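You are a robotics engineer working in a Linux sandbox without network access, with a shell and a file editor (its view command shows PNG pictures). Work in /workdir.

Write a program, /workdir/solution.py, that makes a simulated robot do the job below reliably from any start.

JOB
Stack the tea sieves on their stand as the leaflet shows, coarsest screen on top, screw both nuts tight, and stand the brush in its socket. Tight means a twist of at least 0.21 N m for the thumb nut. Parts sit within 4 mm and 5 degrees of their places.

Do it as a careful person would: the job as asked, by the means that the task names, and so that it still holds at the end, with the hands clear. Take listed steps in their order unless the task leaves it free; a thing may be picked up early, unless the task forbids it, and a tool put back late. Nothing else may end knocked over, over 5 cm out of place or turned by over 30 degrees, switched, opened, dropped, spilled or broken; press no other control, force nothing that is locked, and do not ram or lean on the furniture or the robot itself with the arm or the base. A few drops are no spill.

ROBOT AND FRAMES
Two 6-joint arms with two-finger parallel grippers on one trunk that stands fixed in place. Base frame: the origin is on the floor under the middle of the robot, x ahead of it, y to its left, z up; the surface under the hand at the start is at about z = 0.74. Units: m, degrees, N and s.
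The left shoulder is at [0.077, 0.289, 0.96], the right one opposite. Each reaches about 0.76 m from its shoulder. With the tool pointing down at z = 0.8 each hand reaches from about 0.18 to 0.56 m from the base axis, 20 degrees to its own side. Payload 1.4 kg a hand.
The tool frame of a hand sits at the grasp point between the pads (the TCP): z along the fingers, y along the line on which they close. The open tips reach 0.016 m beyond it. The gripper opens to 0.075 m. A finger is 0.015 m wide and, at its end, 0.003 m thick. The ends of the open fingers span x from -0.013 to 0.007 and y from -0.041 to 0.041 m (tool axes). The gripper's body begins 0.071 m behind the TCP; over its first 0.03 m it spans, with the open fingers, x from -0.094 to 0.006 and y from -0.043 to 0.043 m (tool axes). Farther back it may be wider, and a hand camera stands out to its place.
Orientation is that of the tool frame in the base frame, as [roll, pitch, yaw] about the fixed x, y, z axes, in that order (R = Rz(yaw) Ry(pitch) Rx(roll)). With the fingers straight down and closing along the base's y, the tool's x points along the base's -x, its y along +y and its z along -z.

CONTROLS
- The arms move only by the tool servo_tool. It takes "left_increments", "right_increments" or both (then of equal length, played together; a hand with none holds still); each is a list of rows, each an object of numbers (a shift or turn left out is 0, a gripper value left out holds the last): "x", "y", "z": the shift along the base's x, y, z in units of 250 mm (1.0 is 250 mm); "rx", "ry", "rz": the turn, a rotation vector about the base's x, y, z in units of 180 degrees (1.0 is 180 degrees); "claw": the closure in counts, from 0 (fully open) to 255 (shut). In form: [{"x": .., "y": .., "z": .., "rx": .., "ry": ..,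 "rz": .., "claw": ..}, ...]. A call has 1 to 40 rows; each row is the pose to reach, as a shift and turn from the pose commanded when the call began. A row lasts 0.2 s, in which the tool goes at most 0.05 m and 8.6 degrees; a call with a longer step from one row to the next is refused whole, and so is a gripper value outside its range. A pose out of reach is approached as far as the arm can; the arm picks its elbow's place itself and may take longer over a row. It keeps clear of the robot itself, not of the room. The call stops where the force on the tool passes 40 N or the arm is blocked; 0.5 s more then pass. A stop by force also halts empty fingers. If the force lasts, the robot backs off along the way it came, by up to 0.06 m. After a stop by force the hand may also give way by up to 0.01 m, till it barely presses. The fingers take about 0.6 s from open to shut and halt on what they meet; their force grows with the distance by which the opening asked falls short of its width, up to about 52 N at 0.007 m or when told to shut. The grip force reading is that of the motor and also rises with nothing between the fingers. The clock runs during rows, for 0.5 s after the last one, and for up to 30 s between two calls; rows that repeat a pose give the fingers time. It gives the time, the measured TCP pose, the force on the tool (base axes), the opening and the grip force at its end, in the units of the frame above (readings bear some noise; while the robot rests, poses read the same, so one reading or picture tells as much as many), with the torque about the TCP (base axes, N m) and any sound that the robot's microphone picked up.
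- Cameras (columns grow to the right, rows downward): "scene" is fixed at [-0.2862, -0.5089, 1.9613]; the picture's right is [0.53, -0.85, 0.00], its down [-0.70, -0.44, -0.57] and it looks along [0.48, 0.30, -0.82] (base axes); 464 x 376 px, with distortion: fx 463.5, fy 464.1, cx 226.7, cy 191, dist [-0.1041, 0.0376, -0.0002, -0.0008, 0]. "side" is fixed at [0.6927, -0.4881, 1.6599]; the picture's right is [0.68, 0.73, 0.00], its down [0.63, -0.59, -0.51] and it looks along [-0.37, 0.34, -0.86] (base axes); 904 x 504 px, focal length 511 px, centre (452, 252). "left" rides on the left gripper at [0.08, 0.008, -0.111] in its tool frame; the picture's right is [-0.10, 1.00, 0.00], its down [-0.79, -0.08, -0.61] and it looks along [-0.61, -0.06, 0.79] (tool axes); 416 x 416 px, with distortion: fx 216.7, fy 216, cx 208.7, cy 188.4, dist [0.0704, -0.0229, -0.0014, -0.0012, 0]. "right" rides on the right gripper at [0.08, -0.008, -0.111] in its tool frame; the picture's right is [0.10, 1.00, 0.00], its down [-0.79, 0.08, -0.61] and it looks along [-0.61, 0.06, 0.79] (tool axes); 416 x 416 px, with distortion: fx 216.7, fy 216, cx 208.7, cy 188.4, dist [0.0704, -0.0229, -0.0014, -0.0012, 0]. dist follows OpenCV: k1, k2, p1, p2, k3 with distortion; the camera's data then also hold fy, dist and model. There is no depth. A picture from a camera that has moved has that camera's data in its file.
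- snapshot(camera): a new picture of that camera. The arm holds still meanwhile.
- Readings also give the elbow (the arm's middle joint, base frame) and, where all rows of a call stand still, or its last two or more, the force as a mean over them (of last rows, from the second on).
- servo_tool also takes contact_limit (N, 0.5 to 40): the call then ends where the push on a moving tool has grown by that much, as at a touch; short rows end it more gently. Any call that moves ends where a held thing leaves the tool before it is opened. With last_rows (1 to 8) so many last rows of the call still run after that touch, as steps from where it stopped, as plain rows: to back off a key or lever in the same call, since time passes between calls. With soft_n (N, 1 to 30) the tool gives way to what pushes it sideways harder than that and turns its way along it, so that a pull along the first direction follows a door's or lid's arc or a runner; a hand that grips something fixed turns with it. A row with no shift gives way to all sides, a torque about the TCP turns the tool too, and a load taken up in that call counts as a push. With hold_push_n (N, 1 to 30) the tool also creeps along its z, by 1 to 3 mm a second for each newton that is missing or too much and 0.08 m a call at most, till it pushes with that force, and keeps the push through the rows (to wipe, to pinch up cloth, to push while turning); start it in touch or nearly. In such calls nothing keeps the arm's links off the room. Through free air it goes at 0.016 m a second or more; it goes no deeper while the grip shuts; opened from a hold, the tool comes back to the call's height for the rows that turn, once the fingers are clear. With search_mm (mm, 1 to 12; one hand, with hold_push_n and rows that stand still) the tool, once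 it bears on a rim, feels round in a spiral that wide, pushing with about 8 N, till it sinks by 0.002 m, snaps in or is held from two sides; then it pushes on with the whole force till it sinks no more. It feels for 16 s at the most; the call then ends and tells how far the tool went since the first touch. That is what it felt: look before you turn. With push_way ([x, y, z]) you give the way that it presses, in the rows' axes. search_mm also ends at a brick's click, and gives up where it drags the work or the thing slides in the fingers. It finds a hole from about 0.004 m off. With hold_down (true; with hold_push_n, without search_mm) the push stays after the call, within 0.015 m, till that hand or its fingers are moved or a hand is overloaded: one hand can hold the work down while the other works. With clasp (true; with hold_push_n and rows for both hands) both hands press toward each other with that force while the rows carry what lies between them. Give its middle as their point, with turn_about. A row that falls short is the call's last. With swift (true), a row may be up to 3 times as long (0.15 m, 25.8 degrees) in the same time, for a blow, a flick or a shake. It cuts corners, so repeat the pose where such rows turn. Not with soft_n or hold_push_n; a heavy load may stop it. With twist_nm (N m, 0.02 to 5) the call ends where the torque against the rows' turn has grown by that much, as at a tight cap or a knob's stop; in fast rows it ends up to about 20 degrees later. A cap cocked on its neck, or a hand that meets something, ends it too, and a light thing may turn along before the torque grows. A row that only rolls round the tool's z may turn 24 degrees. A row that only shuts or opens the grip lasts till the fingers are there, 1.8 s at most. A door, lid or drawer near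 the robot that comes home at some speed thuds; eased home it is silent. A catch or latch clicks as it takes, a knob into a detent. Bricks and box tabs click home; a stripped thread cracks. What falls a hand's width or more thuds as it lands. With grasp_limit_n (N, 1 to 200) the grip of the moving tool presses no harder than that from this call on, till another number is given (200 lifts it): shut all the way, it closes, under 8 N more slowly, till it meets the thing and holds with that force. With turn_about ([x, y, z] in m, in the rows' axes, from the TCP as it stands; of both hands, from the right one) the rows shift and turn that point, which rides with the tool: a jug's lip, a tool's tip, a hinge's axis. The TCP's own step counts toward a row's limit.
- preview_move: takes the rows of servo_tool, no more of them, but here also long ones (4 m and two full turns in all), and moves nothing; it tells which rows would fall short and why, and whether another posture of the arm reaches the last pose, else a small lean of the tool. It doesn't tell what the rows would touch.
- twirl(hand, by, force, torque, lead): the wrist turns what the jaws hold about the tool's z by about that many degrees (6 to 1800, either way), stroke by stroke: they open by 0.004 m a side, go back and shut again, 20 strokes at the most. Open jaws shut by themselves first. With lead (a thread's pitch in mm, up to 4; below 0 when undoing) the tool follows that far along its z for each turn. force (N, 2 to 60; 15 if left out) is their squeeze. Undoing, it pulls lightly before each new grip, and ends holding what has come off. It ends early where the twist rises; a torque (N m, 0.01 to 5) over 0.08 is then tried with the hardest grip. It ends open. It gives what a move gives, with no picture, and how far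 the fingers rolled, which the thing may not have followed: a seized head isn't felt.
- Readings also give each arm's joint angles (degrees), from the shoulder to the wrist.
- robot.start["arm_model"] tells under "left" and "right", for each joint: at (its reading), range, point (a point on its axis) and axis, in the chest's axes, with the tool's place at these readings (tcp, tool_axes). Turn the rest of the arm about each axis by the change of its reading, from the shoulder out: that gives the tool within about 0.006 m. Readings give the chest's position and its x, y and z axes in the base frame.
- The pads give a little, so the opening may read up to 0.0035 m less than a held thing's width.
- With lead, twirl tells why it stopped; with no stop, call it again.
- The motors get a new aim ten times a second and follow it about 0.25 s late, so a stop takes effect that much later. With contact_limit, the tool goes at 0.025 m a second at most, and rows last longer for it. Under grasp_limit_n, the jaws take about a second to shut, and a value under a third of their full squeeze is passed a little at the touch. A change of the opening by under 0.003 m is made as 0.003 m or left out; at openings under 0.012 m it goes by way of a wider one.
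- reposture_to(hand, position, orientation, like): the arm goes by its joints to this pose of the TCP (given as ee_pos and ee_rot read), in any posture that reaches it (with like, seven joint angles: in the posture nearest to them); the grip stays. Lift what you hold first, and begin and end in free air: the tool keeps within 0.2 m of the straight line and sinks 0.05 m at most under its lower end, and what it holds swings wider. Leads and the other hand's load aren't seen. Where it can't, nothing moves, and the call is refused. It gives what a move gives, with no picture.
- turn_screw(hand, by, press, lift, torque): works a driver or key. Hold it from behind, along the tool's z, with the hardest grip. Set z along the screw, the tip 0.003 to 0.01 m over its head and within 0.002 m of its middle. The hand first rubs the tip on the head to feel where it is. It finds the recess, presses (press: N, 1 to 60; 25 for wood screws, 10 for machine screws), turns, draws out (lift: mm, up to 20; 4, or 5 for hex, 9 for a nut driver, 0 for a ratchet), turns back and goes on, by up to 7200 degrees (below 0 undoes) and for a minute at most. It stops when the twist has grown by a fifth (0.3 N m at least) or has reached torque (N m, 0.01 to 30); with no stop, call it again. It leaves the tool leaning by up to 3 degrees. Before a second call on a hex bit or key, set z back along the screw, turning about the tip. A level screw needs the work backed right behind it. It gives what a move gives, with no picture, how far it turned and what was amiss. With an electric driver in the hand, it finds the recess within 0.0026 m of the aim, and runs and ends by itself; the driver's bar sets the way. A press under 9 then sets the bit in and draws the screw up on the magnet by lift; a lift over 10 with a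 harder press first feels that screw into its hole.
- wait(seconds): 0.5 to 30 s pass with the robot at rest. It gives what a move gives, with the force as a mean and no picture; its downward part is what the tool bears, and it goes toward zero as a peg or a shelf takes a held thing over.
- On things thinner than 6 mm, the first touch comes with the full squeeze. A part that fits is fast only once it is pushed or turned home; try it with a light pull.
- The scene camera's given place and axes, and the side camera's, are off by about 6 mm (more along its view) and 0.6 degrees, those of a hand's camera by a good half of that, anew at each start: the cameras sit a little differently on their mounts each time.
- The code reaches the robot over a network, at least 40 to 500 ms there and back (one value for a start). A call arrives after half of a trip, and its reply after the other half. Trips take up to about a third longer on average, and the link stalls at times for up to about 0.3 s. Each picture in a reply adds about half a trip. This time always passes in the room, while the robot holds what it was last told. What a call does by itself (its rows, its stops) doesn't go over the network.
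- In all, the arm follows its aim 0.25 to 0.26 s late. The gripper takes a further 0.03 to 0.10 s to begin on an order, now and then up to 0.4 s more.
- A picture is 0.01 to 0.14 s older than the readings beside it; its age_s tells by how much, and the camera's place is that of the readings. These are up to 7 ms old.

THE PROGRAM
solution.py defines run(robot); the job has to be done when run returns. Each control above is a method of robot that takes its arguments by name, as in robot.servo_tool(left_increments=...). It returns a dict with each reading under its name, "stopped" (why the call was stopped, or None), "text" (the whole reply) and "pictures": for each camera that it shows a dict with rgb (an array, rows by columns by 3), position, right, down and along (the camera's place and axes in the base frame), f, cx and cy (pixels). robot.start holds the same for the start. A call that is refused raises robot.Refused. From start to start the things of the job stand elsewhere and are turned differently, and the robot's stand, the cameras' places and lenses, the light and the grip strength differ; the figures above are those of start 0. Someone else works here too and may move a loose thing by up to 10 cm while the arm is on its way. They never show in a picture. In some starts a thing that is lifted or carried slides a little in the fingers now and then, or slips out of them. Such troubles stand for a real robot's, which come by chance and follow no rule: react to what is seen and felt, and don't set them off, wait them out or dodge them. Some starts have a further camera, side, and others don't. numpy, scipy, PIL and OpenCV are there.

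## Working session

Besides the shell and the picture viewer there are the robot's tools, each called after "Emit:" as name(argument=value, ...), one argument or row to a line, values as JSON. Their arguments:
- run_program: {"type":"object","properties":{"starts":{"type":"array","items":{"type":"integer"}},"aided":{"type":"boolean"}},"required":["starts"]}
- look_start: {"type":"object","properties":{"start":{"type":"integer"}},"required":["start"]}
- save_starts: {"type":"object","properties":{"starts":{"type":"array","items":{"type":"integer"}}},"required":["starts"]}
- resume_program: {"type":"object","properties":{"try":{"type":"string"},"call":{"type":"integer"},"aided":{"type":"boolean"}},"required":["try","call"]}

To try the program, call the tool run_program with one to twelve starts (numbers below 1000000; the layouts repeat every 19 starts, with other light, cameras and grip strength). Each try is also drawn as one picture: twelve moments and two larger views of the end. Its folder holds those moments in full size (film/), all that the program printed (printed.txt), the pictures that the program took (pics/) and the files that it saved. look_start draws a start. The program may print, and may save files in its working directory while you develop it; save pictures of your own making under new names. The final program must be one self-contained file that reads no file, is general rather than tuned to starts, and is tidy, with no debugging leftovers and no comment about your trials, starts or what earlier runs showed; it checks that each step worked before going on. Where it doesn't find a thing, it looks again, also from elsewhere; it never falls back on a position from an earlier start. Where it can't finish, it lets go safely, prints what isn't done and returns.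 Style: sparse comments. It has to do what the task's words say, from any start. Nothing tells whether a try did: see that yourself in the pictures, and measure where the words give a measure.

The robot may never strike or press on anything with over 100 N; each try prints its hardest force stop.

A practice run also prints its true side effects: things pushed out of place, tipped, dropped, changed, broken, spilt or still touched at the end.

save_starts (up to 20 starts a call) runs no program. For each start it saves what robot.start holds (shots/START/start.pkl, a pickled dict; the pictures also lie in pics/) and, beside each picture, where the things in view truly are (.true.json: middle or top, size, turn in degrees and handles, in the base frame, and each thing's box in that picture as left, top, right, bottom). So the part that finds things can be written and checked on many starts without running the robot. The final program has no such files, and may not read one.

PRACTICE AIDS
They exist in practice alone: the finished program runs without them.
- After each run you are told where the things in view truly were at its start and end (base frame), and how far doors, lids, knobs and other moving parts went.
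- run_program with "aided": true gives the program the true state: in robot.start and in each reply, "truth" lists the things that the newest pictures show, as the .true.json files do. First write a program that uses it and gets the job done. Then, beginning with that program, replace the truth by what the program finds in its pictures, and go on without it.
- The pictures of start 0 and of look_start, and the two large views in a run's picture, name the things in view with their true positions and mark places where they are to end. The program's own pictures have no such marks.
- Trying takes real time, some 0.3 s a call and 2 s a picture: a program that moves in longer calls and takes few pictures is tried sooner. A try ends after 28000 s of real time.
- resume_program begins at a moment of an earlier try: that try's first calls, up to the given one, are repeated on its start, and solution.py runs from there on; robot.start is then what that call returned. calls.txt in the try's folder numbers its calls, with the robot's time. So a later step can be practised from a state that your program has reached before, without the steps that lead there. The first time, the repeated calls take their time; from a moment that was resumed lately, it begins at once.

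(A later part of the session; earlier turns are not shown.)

```bash
cd /workdir && cat src/g_job.py
```

```text
# ---------------------------------------------------------------- grips and seats

PLATE, PITCH, SKIRT, LEDGE = 0.01, 0.034, 0.008, 0.011
RIMS = PLATE + 0.03 + PITCH * np.arange(4)
BAR_SEAT, NUT_SEAT, THREAD_TOP, STUD_TIP = 0.146, 0.156, 0.163, 0.17
SOCKET_FLOOR, SOCKET_TOP = 0.0105, 0.0343
TIP = np.array([0.001, 0.0, 0.016])
AZIMUTHS = np.radians(np.arange(0, 360, 6))
PICK_HEIGHTS = (0, 0.015, 0.04)
OVER, OVERTURNED = 0.02, 35
# Tilts at which an overturned part may be set down: from 20 degrees a nut drops onto its foot, from 104 onto its edge.
SETTINGS = {"nut": (0, 20, 104), "brush": (0, 90)}


class Grasp:
    """The tool's pose on a part that may lean, with its tips depth below a point, and the width to be read."""

    def __init__(self, point, depth, tilt, width, liking=0.0, lean=0.0):
        tip = (-0.4 * depth * np.tan(np.radians(22 - tilt)), 0, -depth)
        self.pose = rigid(point, turn(1, np.radians(lean))) @ rigid(tip, pointing(0, tilt)) @ rigid(-TIP)
        self.width, self.opening = width, width + 0.018
        self.liking = liking - (abs(tilt - 20) + abs(tilt - lean - 20)) / 80


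def grasps(name, lean=0.0):
    top, tilts = SHAPES[name].height, (5, 14, 22, 30, 36, 42, 47)
    if name in ("pan", "ring"):
        return [Grasp((0, side * 0.049, top), 0.017, tilt, 0.004) for tilt in tilts for side in (1, -1)]
    if name.endswith("screen"):
        return [Grasp((0, 0, top), 0.014, tilt, 0.012) for tilt in tilts]
    if name == "lid":
        return [Grasp((0, 0, top), 0.017, tilt, 0.0152) for tilt in tilts]
    if name == "bar":
        return [Grasp((x, 0, top), depth, tilt, 0.0375, -3 * abs(x) - (depth < 0.008))
                for tilt in tilts for x, depth in ((-0.02, 0.0085), (0, 0.0085), (0.025, 0.0085), (0, 0.006))]
    if lean > OVERTURNED:
        holds = ([(0.011, 0.0015 + 0.0055 * np.sin(np.radians(lean)), 0.0288)] if name == "nut" else
                 [(z, 0.0035, 0.0136) for z in (0.042, 0.056)])
        return [Grasp((0, 0, z), depth, tilt, width, 0, way * lean)
                for z, depth, width in holds for tilt in (-29, -25, -15, 5, 22, 36, 42, 46, 49) for way in (1, -1)]
    if name == "nut":
        return [Grasp((0, 0, top), 0.011, tilt, 0.0288) for tilt in (-15, -5) + tilts + (54, 62)]
    return [Grasp((0, 0, z), 0.016, tilt, 0.0136, -10 * (z - 0.06) - 1.5 * (tilt < 0) + abs(tilt - 20) / 40)
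            for tilt in (-52, -45, -38, -30, -20, -10, 20, 30, 42, 48, 54, 60) for z in (0.06, 0.07)]


class Seat:
    """Where a part belongs, on the stand or (without one) on the table, and how far above that it begins to enter."""

    def __init__(self, stand, local, entry=0.0, below=None):
        self.stand, self.local, self.entry, self.below = stand, local, entry, below

    def pose(self, play=0.0003):
        """The pose of the seated part: centred on the part below, and by some play nearer to the stand's axis."""
        T = self.stand.pose() @ self.local if self.stand else self.local
        if self.below is None:
            return T
        off = apply(inverse(T), self.below.place()) * (1, 1, 0)
        return T @ rigid(off - unit(off) * min(np.linalg.norm(off), play))

    def heights(self, least=0.0):
        return np.linspace(least, self.entry + OVER, 3)

    def offset(self, thing):
        return inverse(self.pose()) @ thing.pose()

    def holds(self, thing):
        T = self.offset(thing)
        slope = np.hypot(T[2, 0], T[2, 1]) if thing.shape.round else abs(T[2, 0])
        high = T[2, 3] + thing.shape.radius * slope
        return not thing.lost and np.hypot(T[0, 3], T[1, 3]) < 0.004 and high < max(0.003, 0.25 * self.entry)


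def turnings(thing):
    return rigid(R=turn(2, AZIMUTHS if thing.shape.round else np.array([0, np.pi])))


def resting(thing):
    """A thing's pose, set upright unless it clearly leans."""
    T = thing.pose()
    return T if tilt_of(T) > 6 else rigid(T[:3, 3], turn(2, yaw_of(T)))


def rolled(degrees):
    """A roll of the bar about its length, which its holes allow and which lets the arm reach farther."""
    return turned_about(np.eye(4), UP * 0.004, turn(0, np.radians(degrees)))


def release_height(thing, seat, roll):
    """The bar is let go just over its seat, where the fingertips stay clear of the lid."""
    return 0.0 if thing.shape.round or not seat.stand else 0.004 + 0.0007 * abs(roll)


def nearest_turning(thing, base, grip, near):
    """The tool's pose that has the thing at base, with the bearing nearest to that of the pose near."""
    T = base @ grip
    if thing.shape.round:
        M = base[:3, :3].T @ near[:3, :3] @ grip[:3, :3].T
        return base @ rigid(R=turn(2, np.arctan2(M[1, 0] - M[0, 1], M[0, 0] + M[1, 1]))) @ grip
    return T if T[:3, 1] @ near[:3, 1] > 0 else base @ rigid(R=turn(2, np.pi)) @ grip


# ---------------------------------------------------------------- looking for things

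VIEWS = (((0.38, 0.12, 1.0), -35, 15), ((0.3, 0.12, 0.98), 0, 0), ((0.37, 0.36, 1.0), 5, 12),
         ((0.25, 0.14, 0.97), -70, 0), ((0.25, 0.33, 1.0), -10, 3), ((0.46, 0.22, 0.98), -15, 25))
PARK = ((0.28, 0.42, 1.0), -10, 10)
SIGHT = np.array([-0.38, 0.0, 0.925])
TABLE_SPOTS = np.array([(x, y, TABLE) for x in (0.28, 0.48) for y in (-0.45, -0.27, -0.09, 0.09, 0.27, 0.45)])


def view_pose(hand, view):
    p, azimuth, tilt = view
    return rigid(np.multiply(p, (1, SIDE[hand.name], 1)), pointing(azimuth * SIDE[hand.name], tilt))


class Lookout:
    """Both hands, as the bearers of their cameras."""

    def __init__(self, robot):
        self.world = World(robot.start)
        self.hands = [Hand(robot, self.world, name) for name in HANDS]
        self.stand, self.stand_checked = self.world.stand, False

    def survey(self):
        for view, hand in itertools.product(VIEWS, self.hands):
            hand.follow([view_pose(hand, view)])
            self.world.discover(hand.look())
            if all(thing.known for thing in self.world.things):
                return

    def park(self, hand):
        if np.linalg.norm(hand.miss(view_pose(hand, PARK))) > 0.03:
            hand.travel(view_pose(hand, PARK))

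    def make_way_for(self, hand):
        for other in self.hands:
            if other is not hand:
                self.park(other)

    def viewpoints(self, point, distance, count):
        """Hands and poses from which a camera sees a point, the nearest first and then from other sides."""
        R = np.array([pointing(azimuth, tilt) for azimuth in range(-120, 121, 20) for tilt in (0, 15, 30, 45)])
        views = []
        for hand, farther in itertools.product(self.hands, (0, 0.04, 0.08)):
            room, eye = hand.room(OPEN), hand.tool.mount[:3, 3]
            poses = rigid(point - R @ ((distance + farther) * SIGHT + eye), R)
            poses = poses[(room.ease(poses) > 5) & (room.gap(poses) > 0.025)]
            sight = np.c_[np.linspace(0, 0.7 * distance + farther, 12)[:, None] * SIGHT + eye, np.zeros(12)]
            blocked = room.hiding(poses[:, :3, :3] @ eye + poses[:, :3, 3], point)
            blocked -= 100 * np.minimum(room.gaps(poses, sight).min(1), 0.02)
            for T, drawback in zip(poses, blocked + 30 * farther):
                effort = np.linalg.norm(hand.miss(T)) + 0.1 * np.linalg.norm(rotvec(T @ inverse(hand.pose())))
                grazing = max(165 - tilt_of(T), 0) / 45
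                views.append([effort + grazing + drawback, hand, T])
        for _ in range(min(count, len(views))):
            _, hand, T = views.pop(int(np.argmin([view[0] for view in views])))
            yield hand, T
            for view in views:
                view[0] += 2 * np.exp(-np.linalg.norm(rotvec(view[2] @ inverse(T))) ** 2)

    def look_from(self, hand, T):
        self.make_way_for(hand)
        opening = None if hand.load else OPEN
        route = hand.route(T, opening)
        if route:
            hand.travel(T, opening, route)
            self.world.review(hand.look())

    def find(self, thing):
        if thing.lost:
            self.world.sought = thing
            try:
                self.search(thing)
            finally:
                self.world.sought = None

    def search(self, thing):
        """Looks for a lost thing around its last place, and then all over the table, till two views agree on it."""
        last, size = thing.place() if thing.known else np.array([0.4, 0.0, TABLE]), min(thing.shape.radius, 0.055)
        spots = sorted(TABLE_SPOTS, key=lambda spot: np.linalg.norm(spot - last))
        views, sightings = [(last, reach + 2.2 * size, 3) for reach in (0.21, 0.15)], []
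        views += [(spot, 0.33, 1) for spot in spots] + [(last, 0.24, 6)]
        while views:
            for hand, T in self.viewpoints(*views.pop(0)):
                self.look_from(hand, T)
                if not thing.lost:
                    agreed = any(np.linalg.norm(thing.middle() - middle) < 0.015 for middle in sightings)
                    if agreed or len(sightings) >= 6 or not thing.shape.tumbles:
                        return
                    thing.lost = True
                    sightings.append(thing.middle())
                    views.insert(0, (thing.middle(), 0.17 + 1.8 * size, 3))
                    break
            else:
                thing.tumble()
        raise Missing("the %s can't be found" % thing.name)

    def sight(self, hand, thing):
        """Makes sure of a thing, as far as the hand's camera can see it."""
        for _ in range(2):
            picture = hand.look()
            if thing.seen or not thing.match or thing.match.count < 12:
                return
        thing.lost = True
        self.world.review(picture)
        raise Trouble("the %s is not where it was" % thing.name)

    def sight_stand(self, hand):
        """Makes sure of the stand or of what it bears; in doubt, steps back for a better look."""
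        family = [thing for thing in self.world.things if self.stand in (thing, thing.parent)]
        for _ in range(2):
            hand.look()
            in_view = any(thing.match and thing.match.count > 25 for thing in family)
            if not in_view or any(thing.seen for thing in family):
                return
        if not self.stand_checked:
            before, back = self.stand.pose(), inverse(self.stand.pose()) @ hand.pose()
            self.stand.lost = True
            hand.rise(0.03)
            self.find(self.stand)
            if np.abs(self.stand.pose() - before)[:3].dot((0.1, 0.1, 0, 1)).max() > 0.012:
                raise Trouble("the stand has been moved")
            self.stand_checked = True
            self.make_way_for(hand)
            hand.travel(raised(self.stand.pose() @ back, 0.02))
            hand.look()


# ---------------------------------------------------------------- picking and placing

class Fitter(Lookout):
    def __init__(self, robot):
        super().__init__(robot)
        self.homes = {}

    def options(self, hand, thing, base, grip, opening, heights):
        """Tool poses that have the thing at base, and what each is worth."""
        poses = base @ turnings(thing) @ grip
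        without = () if np.allclose(base[:3, 3], thing.place()) else (thing,)
        worth = Room(self.world, hand.name, opening, without=without).worth(
            poses, heights, apply(inverse(grip), UP * min(thing.shape.height, 0.04)))
        facing = unit(-poses[:, :2, 0]) @ unit(base[:2, 3] - arm_base(hand.name)[:2])
        variety = RANDOM.normal(0, 100 * self.world.slack, len(poses))
        return poses, np.where(worth > 0, 3 - 0.25 / (np.abs(worth) + 0.1) + 0.2 * facing + variety, -9)

    def seatings(self, hand, thing, seat, grip, opening):
        """Worth, tool pose and roll of the ways to seat a thing, the best first."""
        ways = []
        for roll in (0, 3, -3, 6, -6, 9, -9, 12, -12) if seat.stand and not thing.shape.round else (0,):
            heights = seat.heights(release_height(thing, seat, roll))
            poses, worth = self.options(hand, thing, seat.pose() @ rolled(roll), grip, opening, heights)
            ways += [(w - 0.6 * (roll / 12) ** 2 - abs(roll) / 40, T, roll) for w, T in zip(worth, poses) if w > 0]
        return sorted(ways, key=lambda way: -way[0])

    def plans(self, thing, start, seat):
        """Worth, hand, grasp and picking pose of the ways to take a thing from start to its seat, the best first."""
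        plans = []
        for hand, grasp in itertools.product(self.hands, grasps(thing.name, tilt_of(start))):
            picks, worth = self.options(hand, thing, start, grasp.pose, grasp.opening, PICK_HEIGHTS)
            if worth.max() > 0:
                for placing, _, _ in self.seatings(hand, thing, seat, grasp.pose, grasp.opening)[:1]:
                    plans.append((0.7 * worth.max() + placing + grasp.liking, hand, grasp, picks[worth.argmax()]))
        return sorted(plans, key=lambda plan: -plan[0])

    def free_places(self, thing, tilt):
        """Places on the trays that this thing or a large one has left, the latest first."""
        def suits(owner):
            if owner is thing and thing.name != "brush":
                return True
            return thing.shape.round and owner.shape.round and owner.shape.radius > 0.04

        def empty(home):
            reach = thing.shape.radius + 0.01
            return all(np.linalg.norm((other.place() - home[:3, 3])[:2]) > other.shape.radius + reach
                       for other in self.world.parts if other is not thing and not other.parent and other.shape.round)

        homes = [home for owner, home in reversed(self.homes.items()) if suits(owner) and empty(home)]
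        if tilt:
            nearest = sorted(homes, key=lambda home: np.linalg.norm(home[:3, 3] - thing.place()))[:3]
            homes = [thing.shape.lying(np.array([[*home[:3, 3], bearing, np.radians(tilt)]]))[0]
                     for home in nearest for bearing in AZIMUTHS[::6]]
        return [Seat(None, home) for home in homes]

    def relays(self, thing, start, seat, tilts):
        """Worth, plan and place of the ways to set a thing down from which it can go on, as upright as may be."""
        for k, tilt in enumerate(tilts):
            relays = []
            for place in self.free_places(thing, tilt):
                for plan in self.plans(thing, start, place)[:1]:
                    onward = self.plans(thing, place.pose(), seat)
                    further = onward or self.relays(thing, place.pose(), seat, tilts[:k])
                    relays += [(min(plan[0], way[0]) - (not onward), plan, place) for way in further[:1]]
            if relays:
                return sorted(relays, key=lambda relay: -relay[0])
        return []

    def pick(self, hand, thing, grasp, near):
        def target(height):
            return raised(nearest_turning(thing, resting(thing), grasp.pose, near), height)

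        self.make_way_for(hand)
        for _ in range(2):
            hand.travel(target(0.04), grasp.opening)
            self.sight(hand, thing)
            if np.linalg.norm(hand.miss(target(0.04))[:2]) < 0.009:
< truncated lines 309-322 >
... thing = hand.load
        for _, T, roll in self.seatings(hand, thing, seat, inverse(thing.local), hand.grasp.opening)[:6]:
            over = raised(T, seat.entry + OVER)
            route = hand.route(over)
            if route:
                hand.travel(over, route=route)
                return roll
        raise Trouble("no way to carry the %s" % thing.name)

    def put_down(self, hand, place):
        thing = hand.load
        self.carry(hand, place)
        for height in (0.008, 0):
            hand.look()
            down = nearest_turning(thing, place.pose(), inverse(thing.local), hand.pose())
            hand.lower(raised(down, height), 0.003, 2)
        hand.let_go()
        hand.rise(0.04)
        hand.look()
        if tilt_of(place.pose()) > 6:
            thing.tumble()

    def peep(self, hand):
        """Looks past the load from both sides, as it hides its seat from straight above."""
        over, room = hand.pose(), hand.room()
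        for side in (1, -1):
            aside = shifted(over, side * unit(over[:3, 1] * (1, 1, 0)) * (0.02 + min(hand.load.shape.radius, 0.02)))
            way = between(over, aside)
            if room.ease(way).min() > 1 and room.gap(way).min() > min(0.006, room.gap(over[None])[0] - 0.001):
                hand.follow([aside])
                self.sight_stand(hand)
        hand.follow([over])

    def insert(self, hand, seat, roll):
        """Sets the load lightly on its seat's mouth and draws it across till it drops in."""
        thing, near = hand.load, hand.pose()
        stacked, entered = thing.shape.round and thing.shape.radius > 0.04, min(0.0035, seat.entry - 0.002)
        last = release_height(thing, seat, roll)
        # A screen slides ahead a little as the tilted fingers open.
        lead = 0.0007 * unit(near[:3, 0] * (1, 1, 0)) * thing.name.endswith("screen")

        def target(height, off=0.0, play=0.0003):
            base = seat.pose(play) @ rolled(roll)
            return shifted(nearest_turning(thing, base, inverse(thing.local), near), off + UP * height)

        def depth():
            return seat.entry + hand.miss(target(0))[2]

        def aside():
            return np.linalg.norm(hand.miss(target(0))[:2])

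        for attempt in range(12):
            way = turn(2, yaw_of(near) + 2.4 * (attempt - 1))[:, 0]
            off = -0.002 * way * (attempt > 0)
            if attempt % 4 == 0 and (attempt or not stacked):
                self.peep(hand)
            self.sight_stand(hand)
            if aside() > 0.008 or depth() > -0.008:
                hand.follow([target(seat.entry + OVER)])
            hand.lower(target(seat.entry + 0.011, off), 0.002, 2)
            hand.look()
            hand.lower(target(seat.entry + 0.004, off), 0.0007, 4)
            if aside() > 0.0025 + 0.002 * (attempt > 0):
                continue
            hand.nudge(UP * min(depth() - 0.008, -0.003))
            if depth() < entered:
                pressed, before = hand.aim, hand.pose()
                hand.nudge(0.009 * (way if attempt else unit(hand.miss(target(0)) * (1, 1, 0))) - 0.001 * UP, 0.002)
                hand.nudge((pressed - hand.aim + 0.7 * (hand.pose() - before))[:3, 3] * (1, 1, 0) - 0.002 * UP)
            if depth() > entered:
                for _ in range(2):
                    miss = hand.miss(target(last, lead, play=0.002)) * (stacked, stacked, 1)
                    if np.hypot(miss[0], miss[1]) > 0.0008 or miss[2] < -0.001:
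                        hand.nudge(np.clip(miss, (-0.003, -0.003, -1), (0.003, 0.003, 0)), 0.004)
                if depth() > seat.entry - last - min(0.45 * seat.entry, 0.005) and aside() < 0.005:
                    return
            hand.follow([raised(hand.pose(), max(depth(), 0) + 0.01), target(seat.entry + OVER)])
        raise Trouble("the %s doesn't go into its place" % thing.name)

    def inspect(self, hand, thing, seat):
        """Sees whether a thing that was let go sits in its seat, from other sides too if it doesn't seem to."""
        self.settle(thing, seat, spread((1, 1, 1.2), 0.8))
        hand.look()
        for hand, T in self.viewpoints(thing.middle(), 0.21, 3):
            if thing.seen and seat.holds(thing):
                break
            self.look_from(hand, T)
        thing.lost = not thing.seen

    def settle(self, thing, seat, covariance):
        off = np.clip(seat.offset(thing)[:3, 3] * (1, 1, 0), -0.0012, 0.0012)
        yaw = np.pi * (not thing.shape.round and seat.offset(thing)[0, 0] < 0)
        thing.hang(self.stand, inverse(self.stand.pose()) @ seat.pose() @ rigid(off, turn(2, yaw)), covariance)

    def recover(self):
        """Gets both hands empty and clear of the parts."""
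        for hand in self.hands:
            if hand.cramped():
                hand.rise(0.04)
            if hand.load:
                hand.look()
                thing = hand.load
                places = (place for tilt in SETTINGS.get(thing.name, (0,)) for place in self.free_places(thing, tilt)
                          if self.seatings(hand, thing, place, inverse(thing.local), hand.grasp.opening))
                self.put_down(hand, next(places, Seat(None, self.homes[thing])))

    def persist(self, step, *arguments):
        """Tries a step again after trouble."""
        for left in range(7, -1, -1):
            self.stand_checked, self.world.slack = False, 0.0008 * np.clip(6 - left, 0, 3)
            try:
                if left < 7:
                    self.recover()
                return step(*arguments)
            except FAULTS as fault:
                if not left or isinstance(fault, Missing):
                    raise
                print("Trying again, as", fault)

    def plan(self, thing, seat):
        """The hand, grasp and picking pose that take a thing to its seat, if need be by way of another place."""
        for _ in range(4):
            start = resting(thing)
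            for plan in self.plans(thing, start, seat):
                return plan[1:]
            tilts = SETTINGS.get(thing.name, (0,)) if tilt_of(start) > OVERTURNED else (0,)
            relays = self.relays(thing, start, seat, tilts)
            if not relays:
                break
            _, (_, hand, grasp, near), place = relays[0]
            self.pick(hand, thing, grasp, near)
            self.put_down(hand, place)
            self.find(thing)
        thing.lost = self.world.slack == 0
        raise Trouble("the %s is out of reach" % thing.name)

    def install(self, thing, seat):
        thing.seats[self.stand] = seat.local
        self.find(self.stand)
        self.find(thing)
        if not seat.holds(thing):
            hand, grasp, near = self.plan(thing, seat)
            self.pick(hand, thing, grasp, near)
            self.insert(hand, seat, self.carry(hand, seat))
            hand.let_go()
            hand.rise(0.04)
            self.inspect(hand, thing, seat)
        if not seat.holds(thing):
            raise Trouble("the %s doesn't sit right" % thing.name)
        self.settle(thing, seat, spread((0.7, 0.7, 0.4), 0.3))


# ---------------------------------------------------------------- screwing a nut down

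SEATED, MOST_TURNS = 2160, 10
LOOSE, FIRM = 0.044, 0.0245
# Twists in N m: what the joints' friction adds to a reading, the least that will do, and what is aimed at.
DRAG, TIGHT, SNUG = 0.12, 0.27, 0.34


class Screwing:
    """Strokes of one hand about a stud's axis, with the tool tilted so that the arm can reach."""

    def __init__(self, fitter, nut, seat):
        self.fitter, self.nut, self.seat = fitter, nut, seat
        self.hand = self.grasp = None
        self.turned = self.low = self.high = 0.0

    def plan(self):
        """Chooses the hand and the tilt that allow the longest stroke."""
        best, bearings = -np.inf, np.radians(np.arange(0, 360, 4))
        for hand, grasp in itertools.product(self.fitter.hands, grasps("nut")):
            poses = self.seat.pose() @ rigid(R=turn(2, bearings)) @ grasp.pose
            room = Room(self.fitter.world, hand.name, LOOSE, without=(self.nut,))
            worth = room.worth(poses, (NUT_SEAT - THREAD_TOP, 0, 0.012), apply(inverse(grasp.pose), UP * 0.016))
            for span in re.finditer("1{5,}", "".join("01"[int(w > 0.2)] for w in np.tile(worth, 2))):
                middle, half = 2 * (span.start() + span.end() - 1), min(2 * (len(span.group()) - 1), 60)
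                value = half + 15 * grasp.liking - 25 * grasp.liking ** 2 - 20 * np.linalg.norm(hand.miss(poses[0]))
                if value > best:
                    best, self.hand, self.grasp, self.low, self.high = value, hand, grasp, middle - half, middle + half
        if best == -np.inf:
            raise Trouble("no hand can turn the nut")

    def place(self):
        sunk = min(self.turned / SEATED, 1) * (THREAD_TOP - NUT_SEAT)
        return raised(self.seat.local, -sunk)

    def pose(self, bearing, dz=0.0):
        return self.fitter.stand.pose() @ self.place() @ rigid(UP * dz, turn(2, np.radians(bearing))) @ self.grasp.pose

    def bearing(self):
        middle = (self.low + self.high) / 2
        return middle + np.degrees(wrap(yaw_of(self.hand.pose() @ inverse(self.pose(middle)))))

    def swing(self, to, opening, dz=0.0, **options):
        """Sets the opening and turns to a bearing."""
        start = self.bearing()
        way = np.linspace(start, to, int(abs(to - start) / 8.2) + 2)[1:]
        return self.hand.play([self.hand.aim] + [self.hand.command(self.pose(b, dz)) for b in way], opening, **options)

    def torque(self):
        return self.hand.torque_about(self.seat.pose()[:3, 3])

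    def look(self):
        self.nut.hang(self.fitter.stand, self.place(), spread((0.3, 0.3, 2), 0.5))
        self.fitter.sight_stand(self.hand)

    def work(self):
        if not self.seat.holds(self.nut):
            self.fitter.find(self.nut)
            self.turned *= self.seat.holds(self.nut)
        self.fitter.install(self.nut, self.seat)
        self.plan()
        hand, middle = self.hand, (self.low + self.high) / 2
        self.fitter.make_way_for(hand)
        hand.travel(self.pose(middle, 0.025), LOOSE)
        self.look()
        hand.grip(LOOSE)
        hand.lower(self.pose(middle), 0.002)
        strokes = itertools.count()
        while not (self.turned >= SEATED and self.tighten()):
            if self.turned > 360 * MOST_TURNS:
                self.turned = 0.0
                hand.grip(LOOSE)
                raise Trouble("the nut doesn't come tight")
            if not self.stroke(next(strokes) % 4 == 0) and self.turned < SEATED and self.tighten():
                break
        self.turned = SEATED
        hand.rise(0.03)
        self.look()

    def stroke(self, looking):
        """One stroke with a light grip; tells whether the nut ran free."""
        if not self.swing(self.high, LOOSE):
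            raise Trouble("the %s hand was stopped at the nut" % self.hand.name)
        if looking:
            self.look()
        free = self.swing(self.low, FIRM, -0.003 if self.turned < 720 else -0.001, twist_nm=0.18)
        self.check_grip()
        self.turned += self.high - self.bearing()
        return free

    def check_grip(self):
        if abs(self.hand.tool.opening - self.grasp.width) > 0.002:
            self.hand.grip(LOOSE)
            self.nut.lost = True
            raise Trouble("the fingers lost the nut")

    def wring(self):
        """Turns in small steps with the hardest grip; gives the highest twist that held for two steps."""
        hand, bearing = self.hand, min((self.low + self.high) / 2 + 20, self.high)
        self.swing(bearing, LOOSE)
        self.look()
        hand.lower(self.pose(bearing), 0.0012, 2)
        hand.grip(0)
        self.check_grip()
        twists, best, end = [0.0], 0.0, max(bearing - 45, self.low)
        while bearing > end and best < SNUG and twists[-1] > max(twists) - 0.2 and (len(twists) < 6 or best > 0.08):
            step = 3 if max(twists) > 0.08 or len(twists) < 3 else 6
            bearing, self.turned = bearing - step, self.turned + step
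            hand.play([hand.command(self.pose(bearing))] * 2)
            twists.append(self.torque() - DRAG)
            best = max(best, min(twists[-2:]))
        hand.grip(LOOSE)
        return best

    def tighten(self):
        """Tells whether the nut has withstood more than the twist asked for, in grip after grip."""
        held = []
        while len(held) < 8:
            held.append(self.wring())
            if held[-1] < 0.1:
                return False
            if len(held) >= 2 and min(held[-2:]) >= SNUG or len(held) >= 3 and min(held[-3:]) >= TIGHT:
                return True
        return False


# ---------------------------------------------------------------- the job

def steps(fitter):
    """What is to be done, in order: a description, a method and its arguments."""
    stand, pan, *rings, fine, medium, coarse, lid, bar, nut, other_nut, brush = fitter.world.parts

    def placing(thing, z, entry, at=(0, 0), below=None):
        return "place the " + thing.name, fitter.install, thing, Seat(stand, rigid((*at, z)), entry, below)

    todo = [placing(pan, PLATE, 0.0045)]
    for rim_height, below, ring, sieve in zip(RIMS, [pan, *rings], rings, (fine, medium, coarse)):
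        todo.append(placing(ring, rim_height - SKIRT, SKIRT, below=below))
        todo.append(placing(sieve, rim_height - SKIRT + LEDGE, ring.shape.height - LEDGE, below=ring))
    todo.append(placing(lid, RIMS[3] - SKIRT, SKIRT, below=rings[2]))
    todo.append(placing(bar, BAR_SEAT, STUD_TIP - BAR_SEAT))
    for thing, stud in zip((nut, other_nut), STUDS):
        seat = Seat(stand, rigid((*stud, THREAD_TOP)), STUD_TIP - THREAD_TOP)
        todo.append(("put a nut on and screw it tight", Screwing(fitter, thing, seat).work))
    todo.append(("make sure that the first nut is still tight", todo[-2][1]))
    todo.append(placing(brush, SOCKET_FLOOR, SOCKET_TOP - SOCKET_FLOOR, SOCKET))
    return todo


def withdraw(fitter):
    """Sets down what is held and takes both hands out of the way."""
    for step in ([fitter.recover] * 2 + [hand.unload for hand in fitter.hands]
                 + [functools.partial(fitter.park, hand) for hand in fitter.hands]):
        try:
            step()
        except FAULTS as fault:
            print("While withdrawing,", fault)


def run(robot):
    fitter = Fitter(robot)
    todo = steps(fitter)
    try:
        fitter.survey()
        for thing in fitter.world.parts:
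            if not thing.known:
                fitter.persist(fitter.find, thing)
        while todo:
            fitter.persist(*todo[0][1:])
            todo.pop(0)
        print("Done: the sieves are stacked, both nuts are tight and the brush stands in its socket.")
    except FAULTS as fault:
        print("Stopped, as %s. Not done: %s." % (fault, "; ".join(step[0] for step in todo)))
    withdraw(fitter)
```

```bash
cd /workdir && cat src/d_world.py
```

```text
# ---------------------------------------------------------------- what is known of the arms and the parts

PARTS = ("stand", "pan", "ring", "ring", "ring", "fine screen", "medium screen", "coarse screen", "lid", "bar",
         "nut", "nut", "brush")
FIRST_SHAPE = {"bar": "bar on blocks"}
SHAPE_ERROR = spread(0.15, 0.1)
DRIFT = spread(0.7, 0.2)
JOLT = spread(4, 4)
SEATED_PLAY = spread((0.7, 0.7, 0.5), (2, 2, 0))
SLIP = spread((5, 0.7, 5), (2, 10, 2))


class Frame:
    """A pose that hangs on a parent's, with six slots in the world's Kalman filter."""

    def __init__(self, world, parent=None, local=np.eye(4), covariance=spread(0, 0)):
        self.world, self.slots = world, world.allot(self, 6)
        self.hang(parent, local, covariance)

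    def hang(self, parent, local, covariance):
        self.parent, self.local = parent, local
        self.world.P[self.slots], self.world.P[:, self.slots] = 0, 0
        self.doubt(covariance)

    def doubt(self, covariance):
        self.world.P[self.slots, self.slots] += covariance

    def pose(self):
        return self.parent.pose() @ self.local if self.parent else self.local

    def place(self):
        return self.pose()[:3, 3]

    def jacobian(self):
        J = self.parent.jacobian() if self.parent else np.zeros((6, len(self.world.P)))
        J[:, self.slots] += adjoint(self.pose())
        return J

    def absorb(self, change):
        self.local = self.local @ twist(change)


class Linkage:
    """The true tool pose for a reading: joint offsets, the mount's shift and tilt, and sag."""

    def __init__(self, world, hand, reading):
        self.world, self.hand, self.slots = world, hand, world.allot(self, 15)
        self.errors = np.r_[np.zeros(9), np.radians([0, -0.65, 0, 0.25, 0, 0.3])]
        deviation = np.r_[np.radians([0.6] * 3 + [2.8] * 3), 0.01, 0.005, 0.005, np.radians([0.4] * 3 + [0.25] * 3)]
        world.P[self.slots, self.slots] = np.diag(deviation ** 2)
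        self.q = joints(hand, reading)

    def bends(self, q, e):
        upper, fore, last = np.sin([q[..., 1], q[..., 1] + q[..., 2] - ELBOW_BEND, q[..., 1:4].sum(-1)])
        sag = e[..., 12:] * np.stack([upper + 0.7 * fore, fore, last], -1)
        return e[..., :6] + sag @ np.eye(6)[1:4]

    def mount(self, e):
        base = rigid(arm_base(self.hand))
        return base @ twist(e[..., 6:12]) @ inverse(base)

    def pose(self, e=None):
        e = self.errors if e is None else e
        return self.mount(e) @ forward(self.hand, self.q + self.bends(self.q, e))

    def joints_for(self, T):
        q = joints(self.hand, inverse(self.mount(self.errors)) @ T)
        return q - self.bends(q - self.errors[:6], self.errors)

    def jacobian(self):
        J = np.zeros((6, len(self.world.P)))
        J[:, self.slots] = untwist(self.pose(self.errors + 1e-5 * np.eye(15)) @ inverse(self.pose())).T / 1e-5
        return J

    def absorb(self, change):
        self.errors = self.errors + change


class Tool(Frame):
    def __init__(self, world, hand, start):
        self.hand, self.reading, self.opening = hand, read_pose(start, hand), start[hand + "_grip_width"]
        super().__init__(world, Linkage(world, hand, self.reading), np.eye(4), DRIFT)
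        self.mount = inverse(self.reading) @ camera_pose(start["pictures"][hand])
        self.camera = Frame(world, self, self.mount, spread((3, 3, 4), 0.35))
        self.fingers = Thing(world, "fingers", open_fingers(), self)
        self.finger_looks = 0

    def read(self, reading):
        """Takes a new reading; the part of the error that no model explains fades with the way gone."""
        step = untwist(inverse(self.reading) @ reading)
        self.reading, self.parent.q = reading, joints(self.hand, reading)
        keep = np.exp(-np.linalg.norm(step[:3]) / 0.06 - np.linalg.norm(step[3:]) / 0.3)
        self.local = twist(keep * untwist(self.local))
        self.world.P[self.slots] *= keep
        self.world.P[:, self.slots] *= keep
        self.doubt((1 - keep ** 2) * DRIFT)

    def joints_for(self, T):
        return self.parent.joints_for(T @ inverse(self.local))


class Thing(Frame):
    def __init__(self, world, name, shape, parent=None):
        super().__init__(world, parent)
        self.name, self.shape = name, shape
        self.known = self.seen = self.gone = False
        self.lost, self.match, self.seats = True, None, {}

    def move_to(self, parent, covariance):
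        self.hang(parent, inverse(parent.pose()) @ self.pose() if parent else self.pose(), covariance)

    def held(self):
        return isinstance(self.parent, Tool)

    def middle(self):
        return apply(self.pose(), UP * self.shape.height / 2)

    def may_have_fallen(self):
        return self is self.world.sought and self.known and bool(self.shape.tumbles)

    def tumble(self):
        self.lost, self.shape = True, SHAPES.get("fallen " + self.name, self.shape)

    def in_own_axes(self, covariance):
        """Carries the covariance of a twist over from the parent's frame."""
        G = adjoint(inverse(self.local))
        return G @ covariance @ G.T


class World:
    def __init__(self, start):
        self.P, self.owners = np.zeros((0, 0)), []
        self.tools = {hand: Tool(self, hand, start) for hand in HANDS}
        self.things = [Thing(self, name, SHAPES[FIRST_SHAPE.get(name, name)]) for name in (*PARTS, "tray")]
        *self.parts, self.tray = self.things
        self.stand, self.sought, self.back, self.slack = self.things[0], None, 0.5, 0.0
        self.parts[-1].seats[self.tray] = rigid((*HOLDER, TRAY_FLOOR))
        self.plinth = Thing(self, "plinth", Shape(0.5, 0.86, [], [Box(PLINTH.low, PLINTH.high + (0.012, 0, 0.004))]))

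    def allot(self, owner, size):
        self.P = np.pad(self.P, (0, size))
        self.owners.append(owner)
        return slice(len(self.P) - size, len(self.P))

    def known(self):
        return [thing for thing in self.things if thing.known]

    def picture(self, hand, shot):
        tool, picture = self.tools[hand], Picture(shot)
        tool.read(camera_pose(shot) @ inverse(tool.mount))
        picture.tool = tool
        if tool.opening > OPEN - 0.002 and tool.finger_looks < 3:
            tool.finger_looks += 1
            self.fuse(picture, tool.fingers, self.compare(picture, tool.fingers))
        to_camera = inverse(tool.camera.local)
        for side in (1, -1):
            for rows in (FINGER[:3], FINGER[2:]):
                picture.blind(apply(to_camera, [(x, side * (tool.opening / 2 + y), z) for z, back, thick in rows
                                                for x in (back, FINGER_FRONT) for y in (0, thick)]), 3)
        picture.clear[int(picture.project(apply(to_camera, [-0.094, 0, -0.046]))[1]):] = 0
        return picture

    def marks(self, picture, thing, T):
        """The marks of a thing that the camera can see if it lies at T in the camera's frame."""
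        eye = inverse(T)[:3, 3]
        marks = thing.shape.outline(eye, MARK_SPACING * np.linalg.norm(eye) / picture.focal[0])
        marks = marks[picture.shows(apply(T, marks[:, :3]))]
        if thing is picture.tool.fingers:
            return marks
        marks = marks[~thing.shape.hides(eye, marks[:, :3], -0.0004)]
        camera = picture.tool.camera.pose()
        for other in self.known() + [self.plinth]:
            if other is not thing and not (other.lost and other.known) and len(marks):
                back = inverse(other.pose()) @ camera
                marks = marks[~other.shape.hides(back[:3, 3], apply(back @ T, marks[:, :3]), 0.001)]
        return marks

    def relation(self, picture, thing):
        camera, T = picture.tool.camera, thing.pose()
        return inverse(camera.pose()) @ T, adjoint(inverse(T)) @ (thing.jacobian() - camera.jacobian())

    def expected(self, picture, thing):
        T, H = self.relation(picture, thing)
        return T, H @ self.P @ H.T + SHAPE_ERROR

    def compare(self, picture, thing, more=0.0):
        T, covariance = self.expected(picture, thing)
        return Match(picture.in_tint(thing.shape.tint), T, covariance + more, lambda T: self.marks(picture, thing, T))

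    def share_shown(self, picture, thing):
        """The share of a thing's outline that is in the picture and not behind something else."""
        T = self.relation(picture, thing)[0]
        eye = inverse(T)[:3, 3]
        if T[2, 3] < 0 or np.linalg.norm(eye) > 0.5:
            return 0.0
        whole = thing.shape.outline(eye, MARK_SPACING * np.linalg.norm(eye) / picture.focal[0])
        return len(self.marks(picture, thing, T)) / max(1, np.sum(~thing.shape.hides(eye, whole[:, :3], -0.0004)))

    def fuse(self, picture, thing, match):
        """An iterated Kalman update with a match."""
        if match.count == 0:
            return
        done = np.zeros(len(self.P))
        for _ in range(3):
            T, H = self.relation(picture, thing)
            shared = self.P @ H.T
            gain = shared @ np.linalg.inv(np.eye(6) + match.information @ (H @ shared + SHAPE_ERROR))
            change = gain @ (match.pull - match.information @ (untwist(inverse(match.expected) @ T) - H @ done))
            for owner in self.owners:
                owner.absorb((change - done)[owner.slots])
            small, done = np.abs(change - done).max() < 0.002, change
            if small:
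                break
        self.P = self.P - gain @ match.information @ shared.T
        self.P = (self.P + self.P.T) / 2

    def track(self, picture):
        """Fits all known things in the picture, the stand first, and notes which are not where they were."""
        shown = {thing: self.share_shown(picture, thing) for thing in self.known()
                 if not (thing.lost and thing is self.sought)}
        for thing in self.things:
            thing.seen, thing.gone, thing.match = False, False, None
        for thing in sorted(shown, key=lambda thing: -shown[thing] * thing.shape.radius):
            if shown[thing] < 0.12:
                continue
            match = self.compare(picture, thing)
            if match.count and (match.quality < 0.65 or match.surprise > 25) and shown[thing] > 0.3:
                jolt = thing.in_own_axes(SLIP) if thing.held() else JOLT
                jolted = self.compare(picture, thing, jolt)
                if (jolted.quality > max(match.quality + 0.17 * (match.surprise < 25) - 0.02, 0.7)
                        and jolted.likeness > 0.6 * thing.shape.sure):
                    match = jolted
                    if match.chi_square(self.expected(picture, thing)[1]) > 20:
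                        thing.doubt(jolt)
                    match.surprise = 0
            thing.match = match
            thing.seen = match.quality > 0.6 and match.surprise < 30 and match.likeness > 0.4 * thing.shape.sure
            if thing.lost:
                thing.seen = thing.seen and match.quality > 0.75 and shown[thing] > 0.5
            if thing.seen:
                thing.lost = False
                self.fuse(picture, thing, match)
            thing.gone = match.quality < 0.5 and match.count >= 12 and shown[thing] > 0.4

    def review(self, picture):
        """Gives up the places of all loose things that the picture shows to be gone, and looks for them anew."""
        for thing in self.things:
            thing.lost |= thing.gone and thing.parent in (None, self.tray) and thing is not self.stand
        self.discover(picture)

    def discover(self, picture):
        """Looks over the whole picture for the things that are lost."""
        def turn_of(thing):
            return thing.name == "brush", thing is self.tray, thing.name == "pan", thing is not self.sought

        absent = set()
        for thing in sorted(self.things, key=turn_of):
            if thing.lost and thing.shape not in absent and (self.stand.known or thing is self.stand):
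                if not self.recognise(picture, thing):
                    absent.add(thing.shape)

    def recognise(self, picture, thing):
        shape, before, found = thing.shape, (thing.parent, thing.local), []
        wide, spin = (4, 0) if shape.round else (12, 5)
        flat = spread((wide, wide, 0.7), (0.3, 0.3, spin))
        guesses = [(parent, local, SEATED_PLAY, 0.1) for parent, local in thing.seats.items() if parent.known]
        for T in self.candidates(picture, thing) if thing is self.sought or self.tray not in thing.seats else ():
            turned = [T] if shape.tumbles else [T, T @ rigid(R=turn(2, np.pi))]
            if thing.known and not shape.tumbles:
                turned = [max(turned, key=lambda T: T[:3, 0] @ thing.pose()[:3, 0])]
            guesses += [(None, T, flat, 0.1) if tilt_of(T) < 0.1 else (None, T, JOLT, 0.0) for T in turned]
        for parent, T, covariance, liking in guesses + [(*before, JOLT, 0.0)] * thing.may_have_fallen():
            thing.hang(parent, T, covariance)
            match = self.compare(picture, thing)
            thing.hang(parent, T @ twist(match.twist), covariance)
            if self.convinces(picture, thing, match):
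                found.append((match.likeness + match.quality + liking, parent, T, covariance, match))
        if not found:
            expected = bool(guesses and thing.seats and not thing.known)
            thing.hang(*(guesses[0][:3] if expected else (*before, JOLT if thing.may_have_fallen() else flat)))
            thing.known |= expected
            return False
        _, parent, T, covariance, thing.match = max(found, key=lambda entry: entry[0])
        anywhere = spread((100, 100, 0), (0, 0, 6 * spin)) + thing.may_have_fallen() * spread(4, 4)
        thing.hang(parent, T, covariance + (parent is None) * anywhere)
        self.fuse(picture, thing, thing.match)
        self.back = max(self.back, thing.place()[0] + 0.1)
        thing.known, thing.seen, thing.lost = True, True, False
        return True

    def convinces(self, picture, thing, match):
        """Whether a match is good enough to find a lost thing by; less is asked where it was to be expected."""
        asked = 0.7 if thing.parent or thing.known and thing is self.stand else 0.9 if thing.may_have_fallen() else 1
        if (match.quality < max(0.85 * asked, 0.75) or match.likeness < asked * thing.shape.sure
                or match.count < asked * 15):
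            return False
        telling = match.hits[np.isin(match.edges, thing.shape.telling) | (thing.known and not thing.shape.tumbles)]
        at_seat = any(np.linalg.norm(apply(parent.pose(), local[:3, 3]) - thing.place()) < 0.025
                      for parent, local in thing.seats.items())
        return (len(telling) >= 6 and telling.mean() > 0.6 and self.share_shown(picture, thing) > asked * 0.5
                and (at_seat or self.vacant(thing, thing.pose()[None])[0] and self.explained(picture, thing) < 0.45)
                and not self.is_ring(picture, thing))

    def vacant(self, thing, poses):
        """Whether a thing can lie at poses without its middle being in another part."""
        middles, clear = poses[:, :3, 3] + poses[:, :3, 2] * thing.shape.height / 2, np.ones(len(poses), bool)
        for other in self.parts:
            if not other.lost and thing is not self.tray:
                solid = other.shape.solids[0]
                if other.shape.round:
                    hollow = solid.inner if thing.shape.radius < solid.inner else -1
                    solid = Tube(-0.01, solid.high, solid.outer, hollow)
                clear &= solid.distance(apply(inverse(other.pose()), middles)) > 0.001
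        return clear

    def explained(self, picture, thing):
        """The share of a thing's edges that lie on those of the things which were seen in the picture."""
        def pixels(thing):
            T = self.relation(picture, thing)[0]
            return picture.project(apply(T, self.marks(picture, thing, T)[:, :3]))

        others = np.concatenate([np.full((1, 2), -9)] + [pixels(other) for other in self.things if other.seen])
        return np.mean(np.linalg.norm(pixels(thing)[:, None] - others, axis=-1).min(1) < 0.6 * MARK_SPACING)

    def levels(self, p):
        """The heights of the highest known things under points."""
        z = np.full(len(p), TABLE)
        for other in self.things:
            for solid in other.shape.solids if not other.lost else ():
                top = np.ravel(solid.high)[-1]
                under = solid.distance(apply(inverse(other.pose()), p) * (1, 1, 0) + UP * top) < 0.005
                z[under] = np.maximum(z[under], other.place()[2] + top)
        return z

    def is_ring(self, picture, thing):
        """Whether what looks like the pan shows a ring's ledge."""
        if thing.name != "pan":
            return False
        shape, thing.shape = thing.shape, SHAPES["ring"]
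        match = self.compare(picture, thing, spread((10, 10, 0), 0))
        thing.shape = shape
        return match.quality > 0.85 and match.likeness > SHAPES["ring"].sure

    def ways_to_lie(self, picture, thing):
        """Guesses all over the picture: upright on the table or, after a fall, in any way and on anything."""
        shape, fallen, centre = thing.shape, thing.may_have_fallen(), picture.tool.place()
        grid = np.arange(-0.3, 0.3, 0.003 if shape.radius < 0.02 else 0.005 if shape.round else 0.007)
        p = np.stack(np.meshgrid(centre[0] + grid, centre[1] + grid, TABLE + shape.rest), -1).reshape(-1, 3)
        if fallen:
            high = np.c_[p[:, :2], self.levels(p)]
            p = np.r_[p, high[high[:, 2] > p[:, 2] + 0.004]]
        p = np.concatenate([p] + [apply(parent.pose() @ local, RANDOM.normal(0, 0.006, (500, 3)))
                                  for parent, local in thing.seats.items()])
        local = apply(inverse(picture.tool.camera.pose()), p + UP * min(shape.height, 0.03))
        p = p[(picture.shows(local) | (thing is self.tray)) & (np.linalg.norm(local, axis=1) < 0.5 - 0.08 * fallen)]
        tilts = np.repeat(shape.tumbles if fallen else 0, 3 if not shape.round or fallen and shape.radius > 0.02 else 1)
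        ways = np.c_[np.repeat(p, len(tilts), 0), np.zeros((len(p) * len(tilts), 2))]
        ways[:, 3], ways[:, 4] = RANDOM.uniform(0, 2 * np.pi, len(ways)), np.tile(np.radians(tilts), len(p))
        return ways[self.vacant(thing, shape.lying(ways)) | bool(thing.seats)]

    def candidates(self, picture, thing):
        """The likeliest poses for a thing, sifted from coarse to fine."""
        shape, fallen, ways, best = thing.shape, thing.may_have_fallen(), self.ways_to_lie(picture, thing), []
        picture = picture.in_tint(shape.tint)
        size, camera = max(shape.radius, shape.height / 2 * shape.round), picture.tool.camera.pose()
        coarse = (5,) if not shape.round else (3.5, 2.5) if fallen and size > 0.02 else (2.5,)
        stages = [(blur, 25, 0.003) for blur in coarse] + [(2.5, 10, 0.002), (1.5, 7, 0.001), (1, 7, 0)]
        for blur, keep, jitter in stages:
            if len(ways) == 0:
                break
            poses, leaning = shape.lying(ways), np.abs(np.sin(2 * ways[:, 4])) > 1e-6
            # A flat part that is seen edge on is like any straight line.
            edge_on = (poses[:, :3, 2] * unit(camera[:3, 3] - poses[:, :3, 3])).sum(1) < 0.45
            score = likenesses(picture, shape, inverse(camera) @ poses, blur)
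            score -= leaning * (0.04 + edge_on * (shape.radius > 0.02))
            order, groups = np.argsort(-score)[:3000], []
            while len(order) and len(groups) < 6 + 6 * fallen:
                near = np.linalg.norm(ways[order, :2] - ways[order[0], :2], axis=1) < min(size, 0.04)
                near &= (poses[order, :3, 2] @ poses[order[0], :3, 2] > 0.85) & (leaning[order] == leaning[order[0]])
                groups.append(order[near][:keep])
                order = order[~near]
            best = [poses[group[0]] for group in groups[:4 + 4 * fallen] if score[group[0]] > 0.3 * shape.sure]
            kept = np.repeat(np.concatenate(groups), 12 + 12 * fallen)
            steps = RANDOM.normal(0, jitter, (len(kept), 5)) * np.where(leaning[kept, None], 1, (1, 1, 0, 1, 0))
            steps *= (size / shape.radius, 1, 0.5, 1.5 / size, 0.8 / size)
            ways = ways[kept] + np.c_[(turn(2, ways[kept, 3]) @ steps[:, :3, None])[..., 0], steps[:, 3:]]
        return best
```

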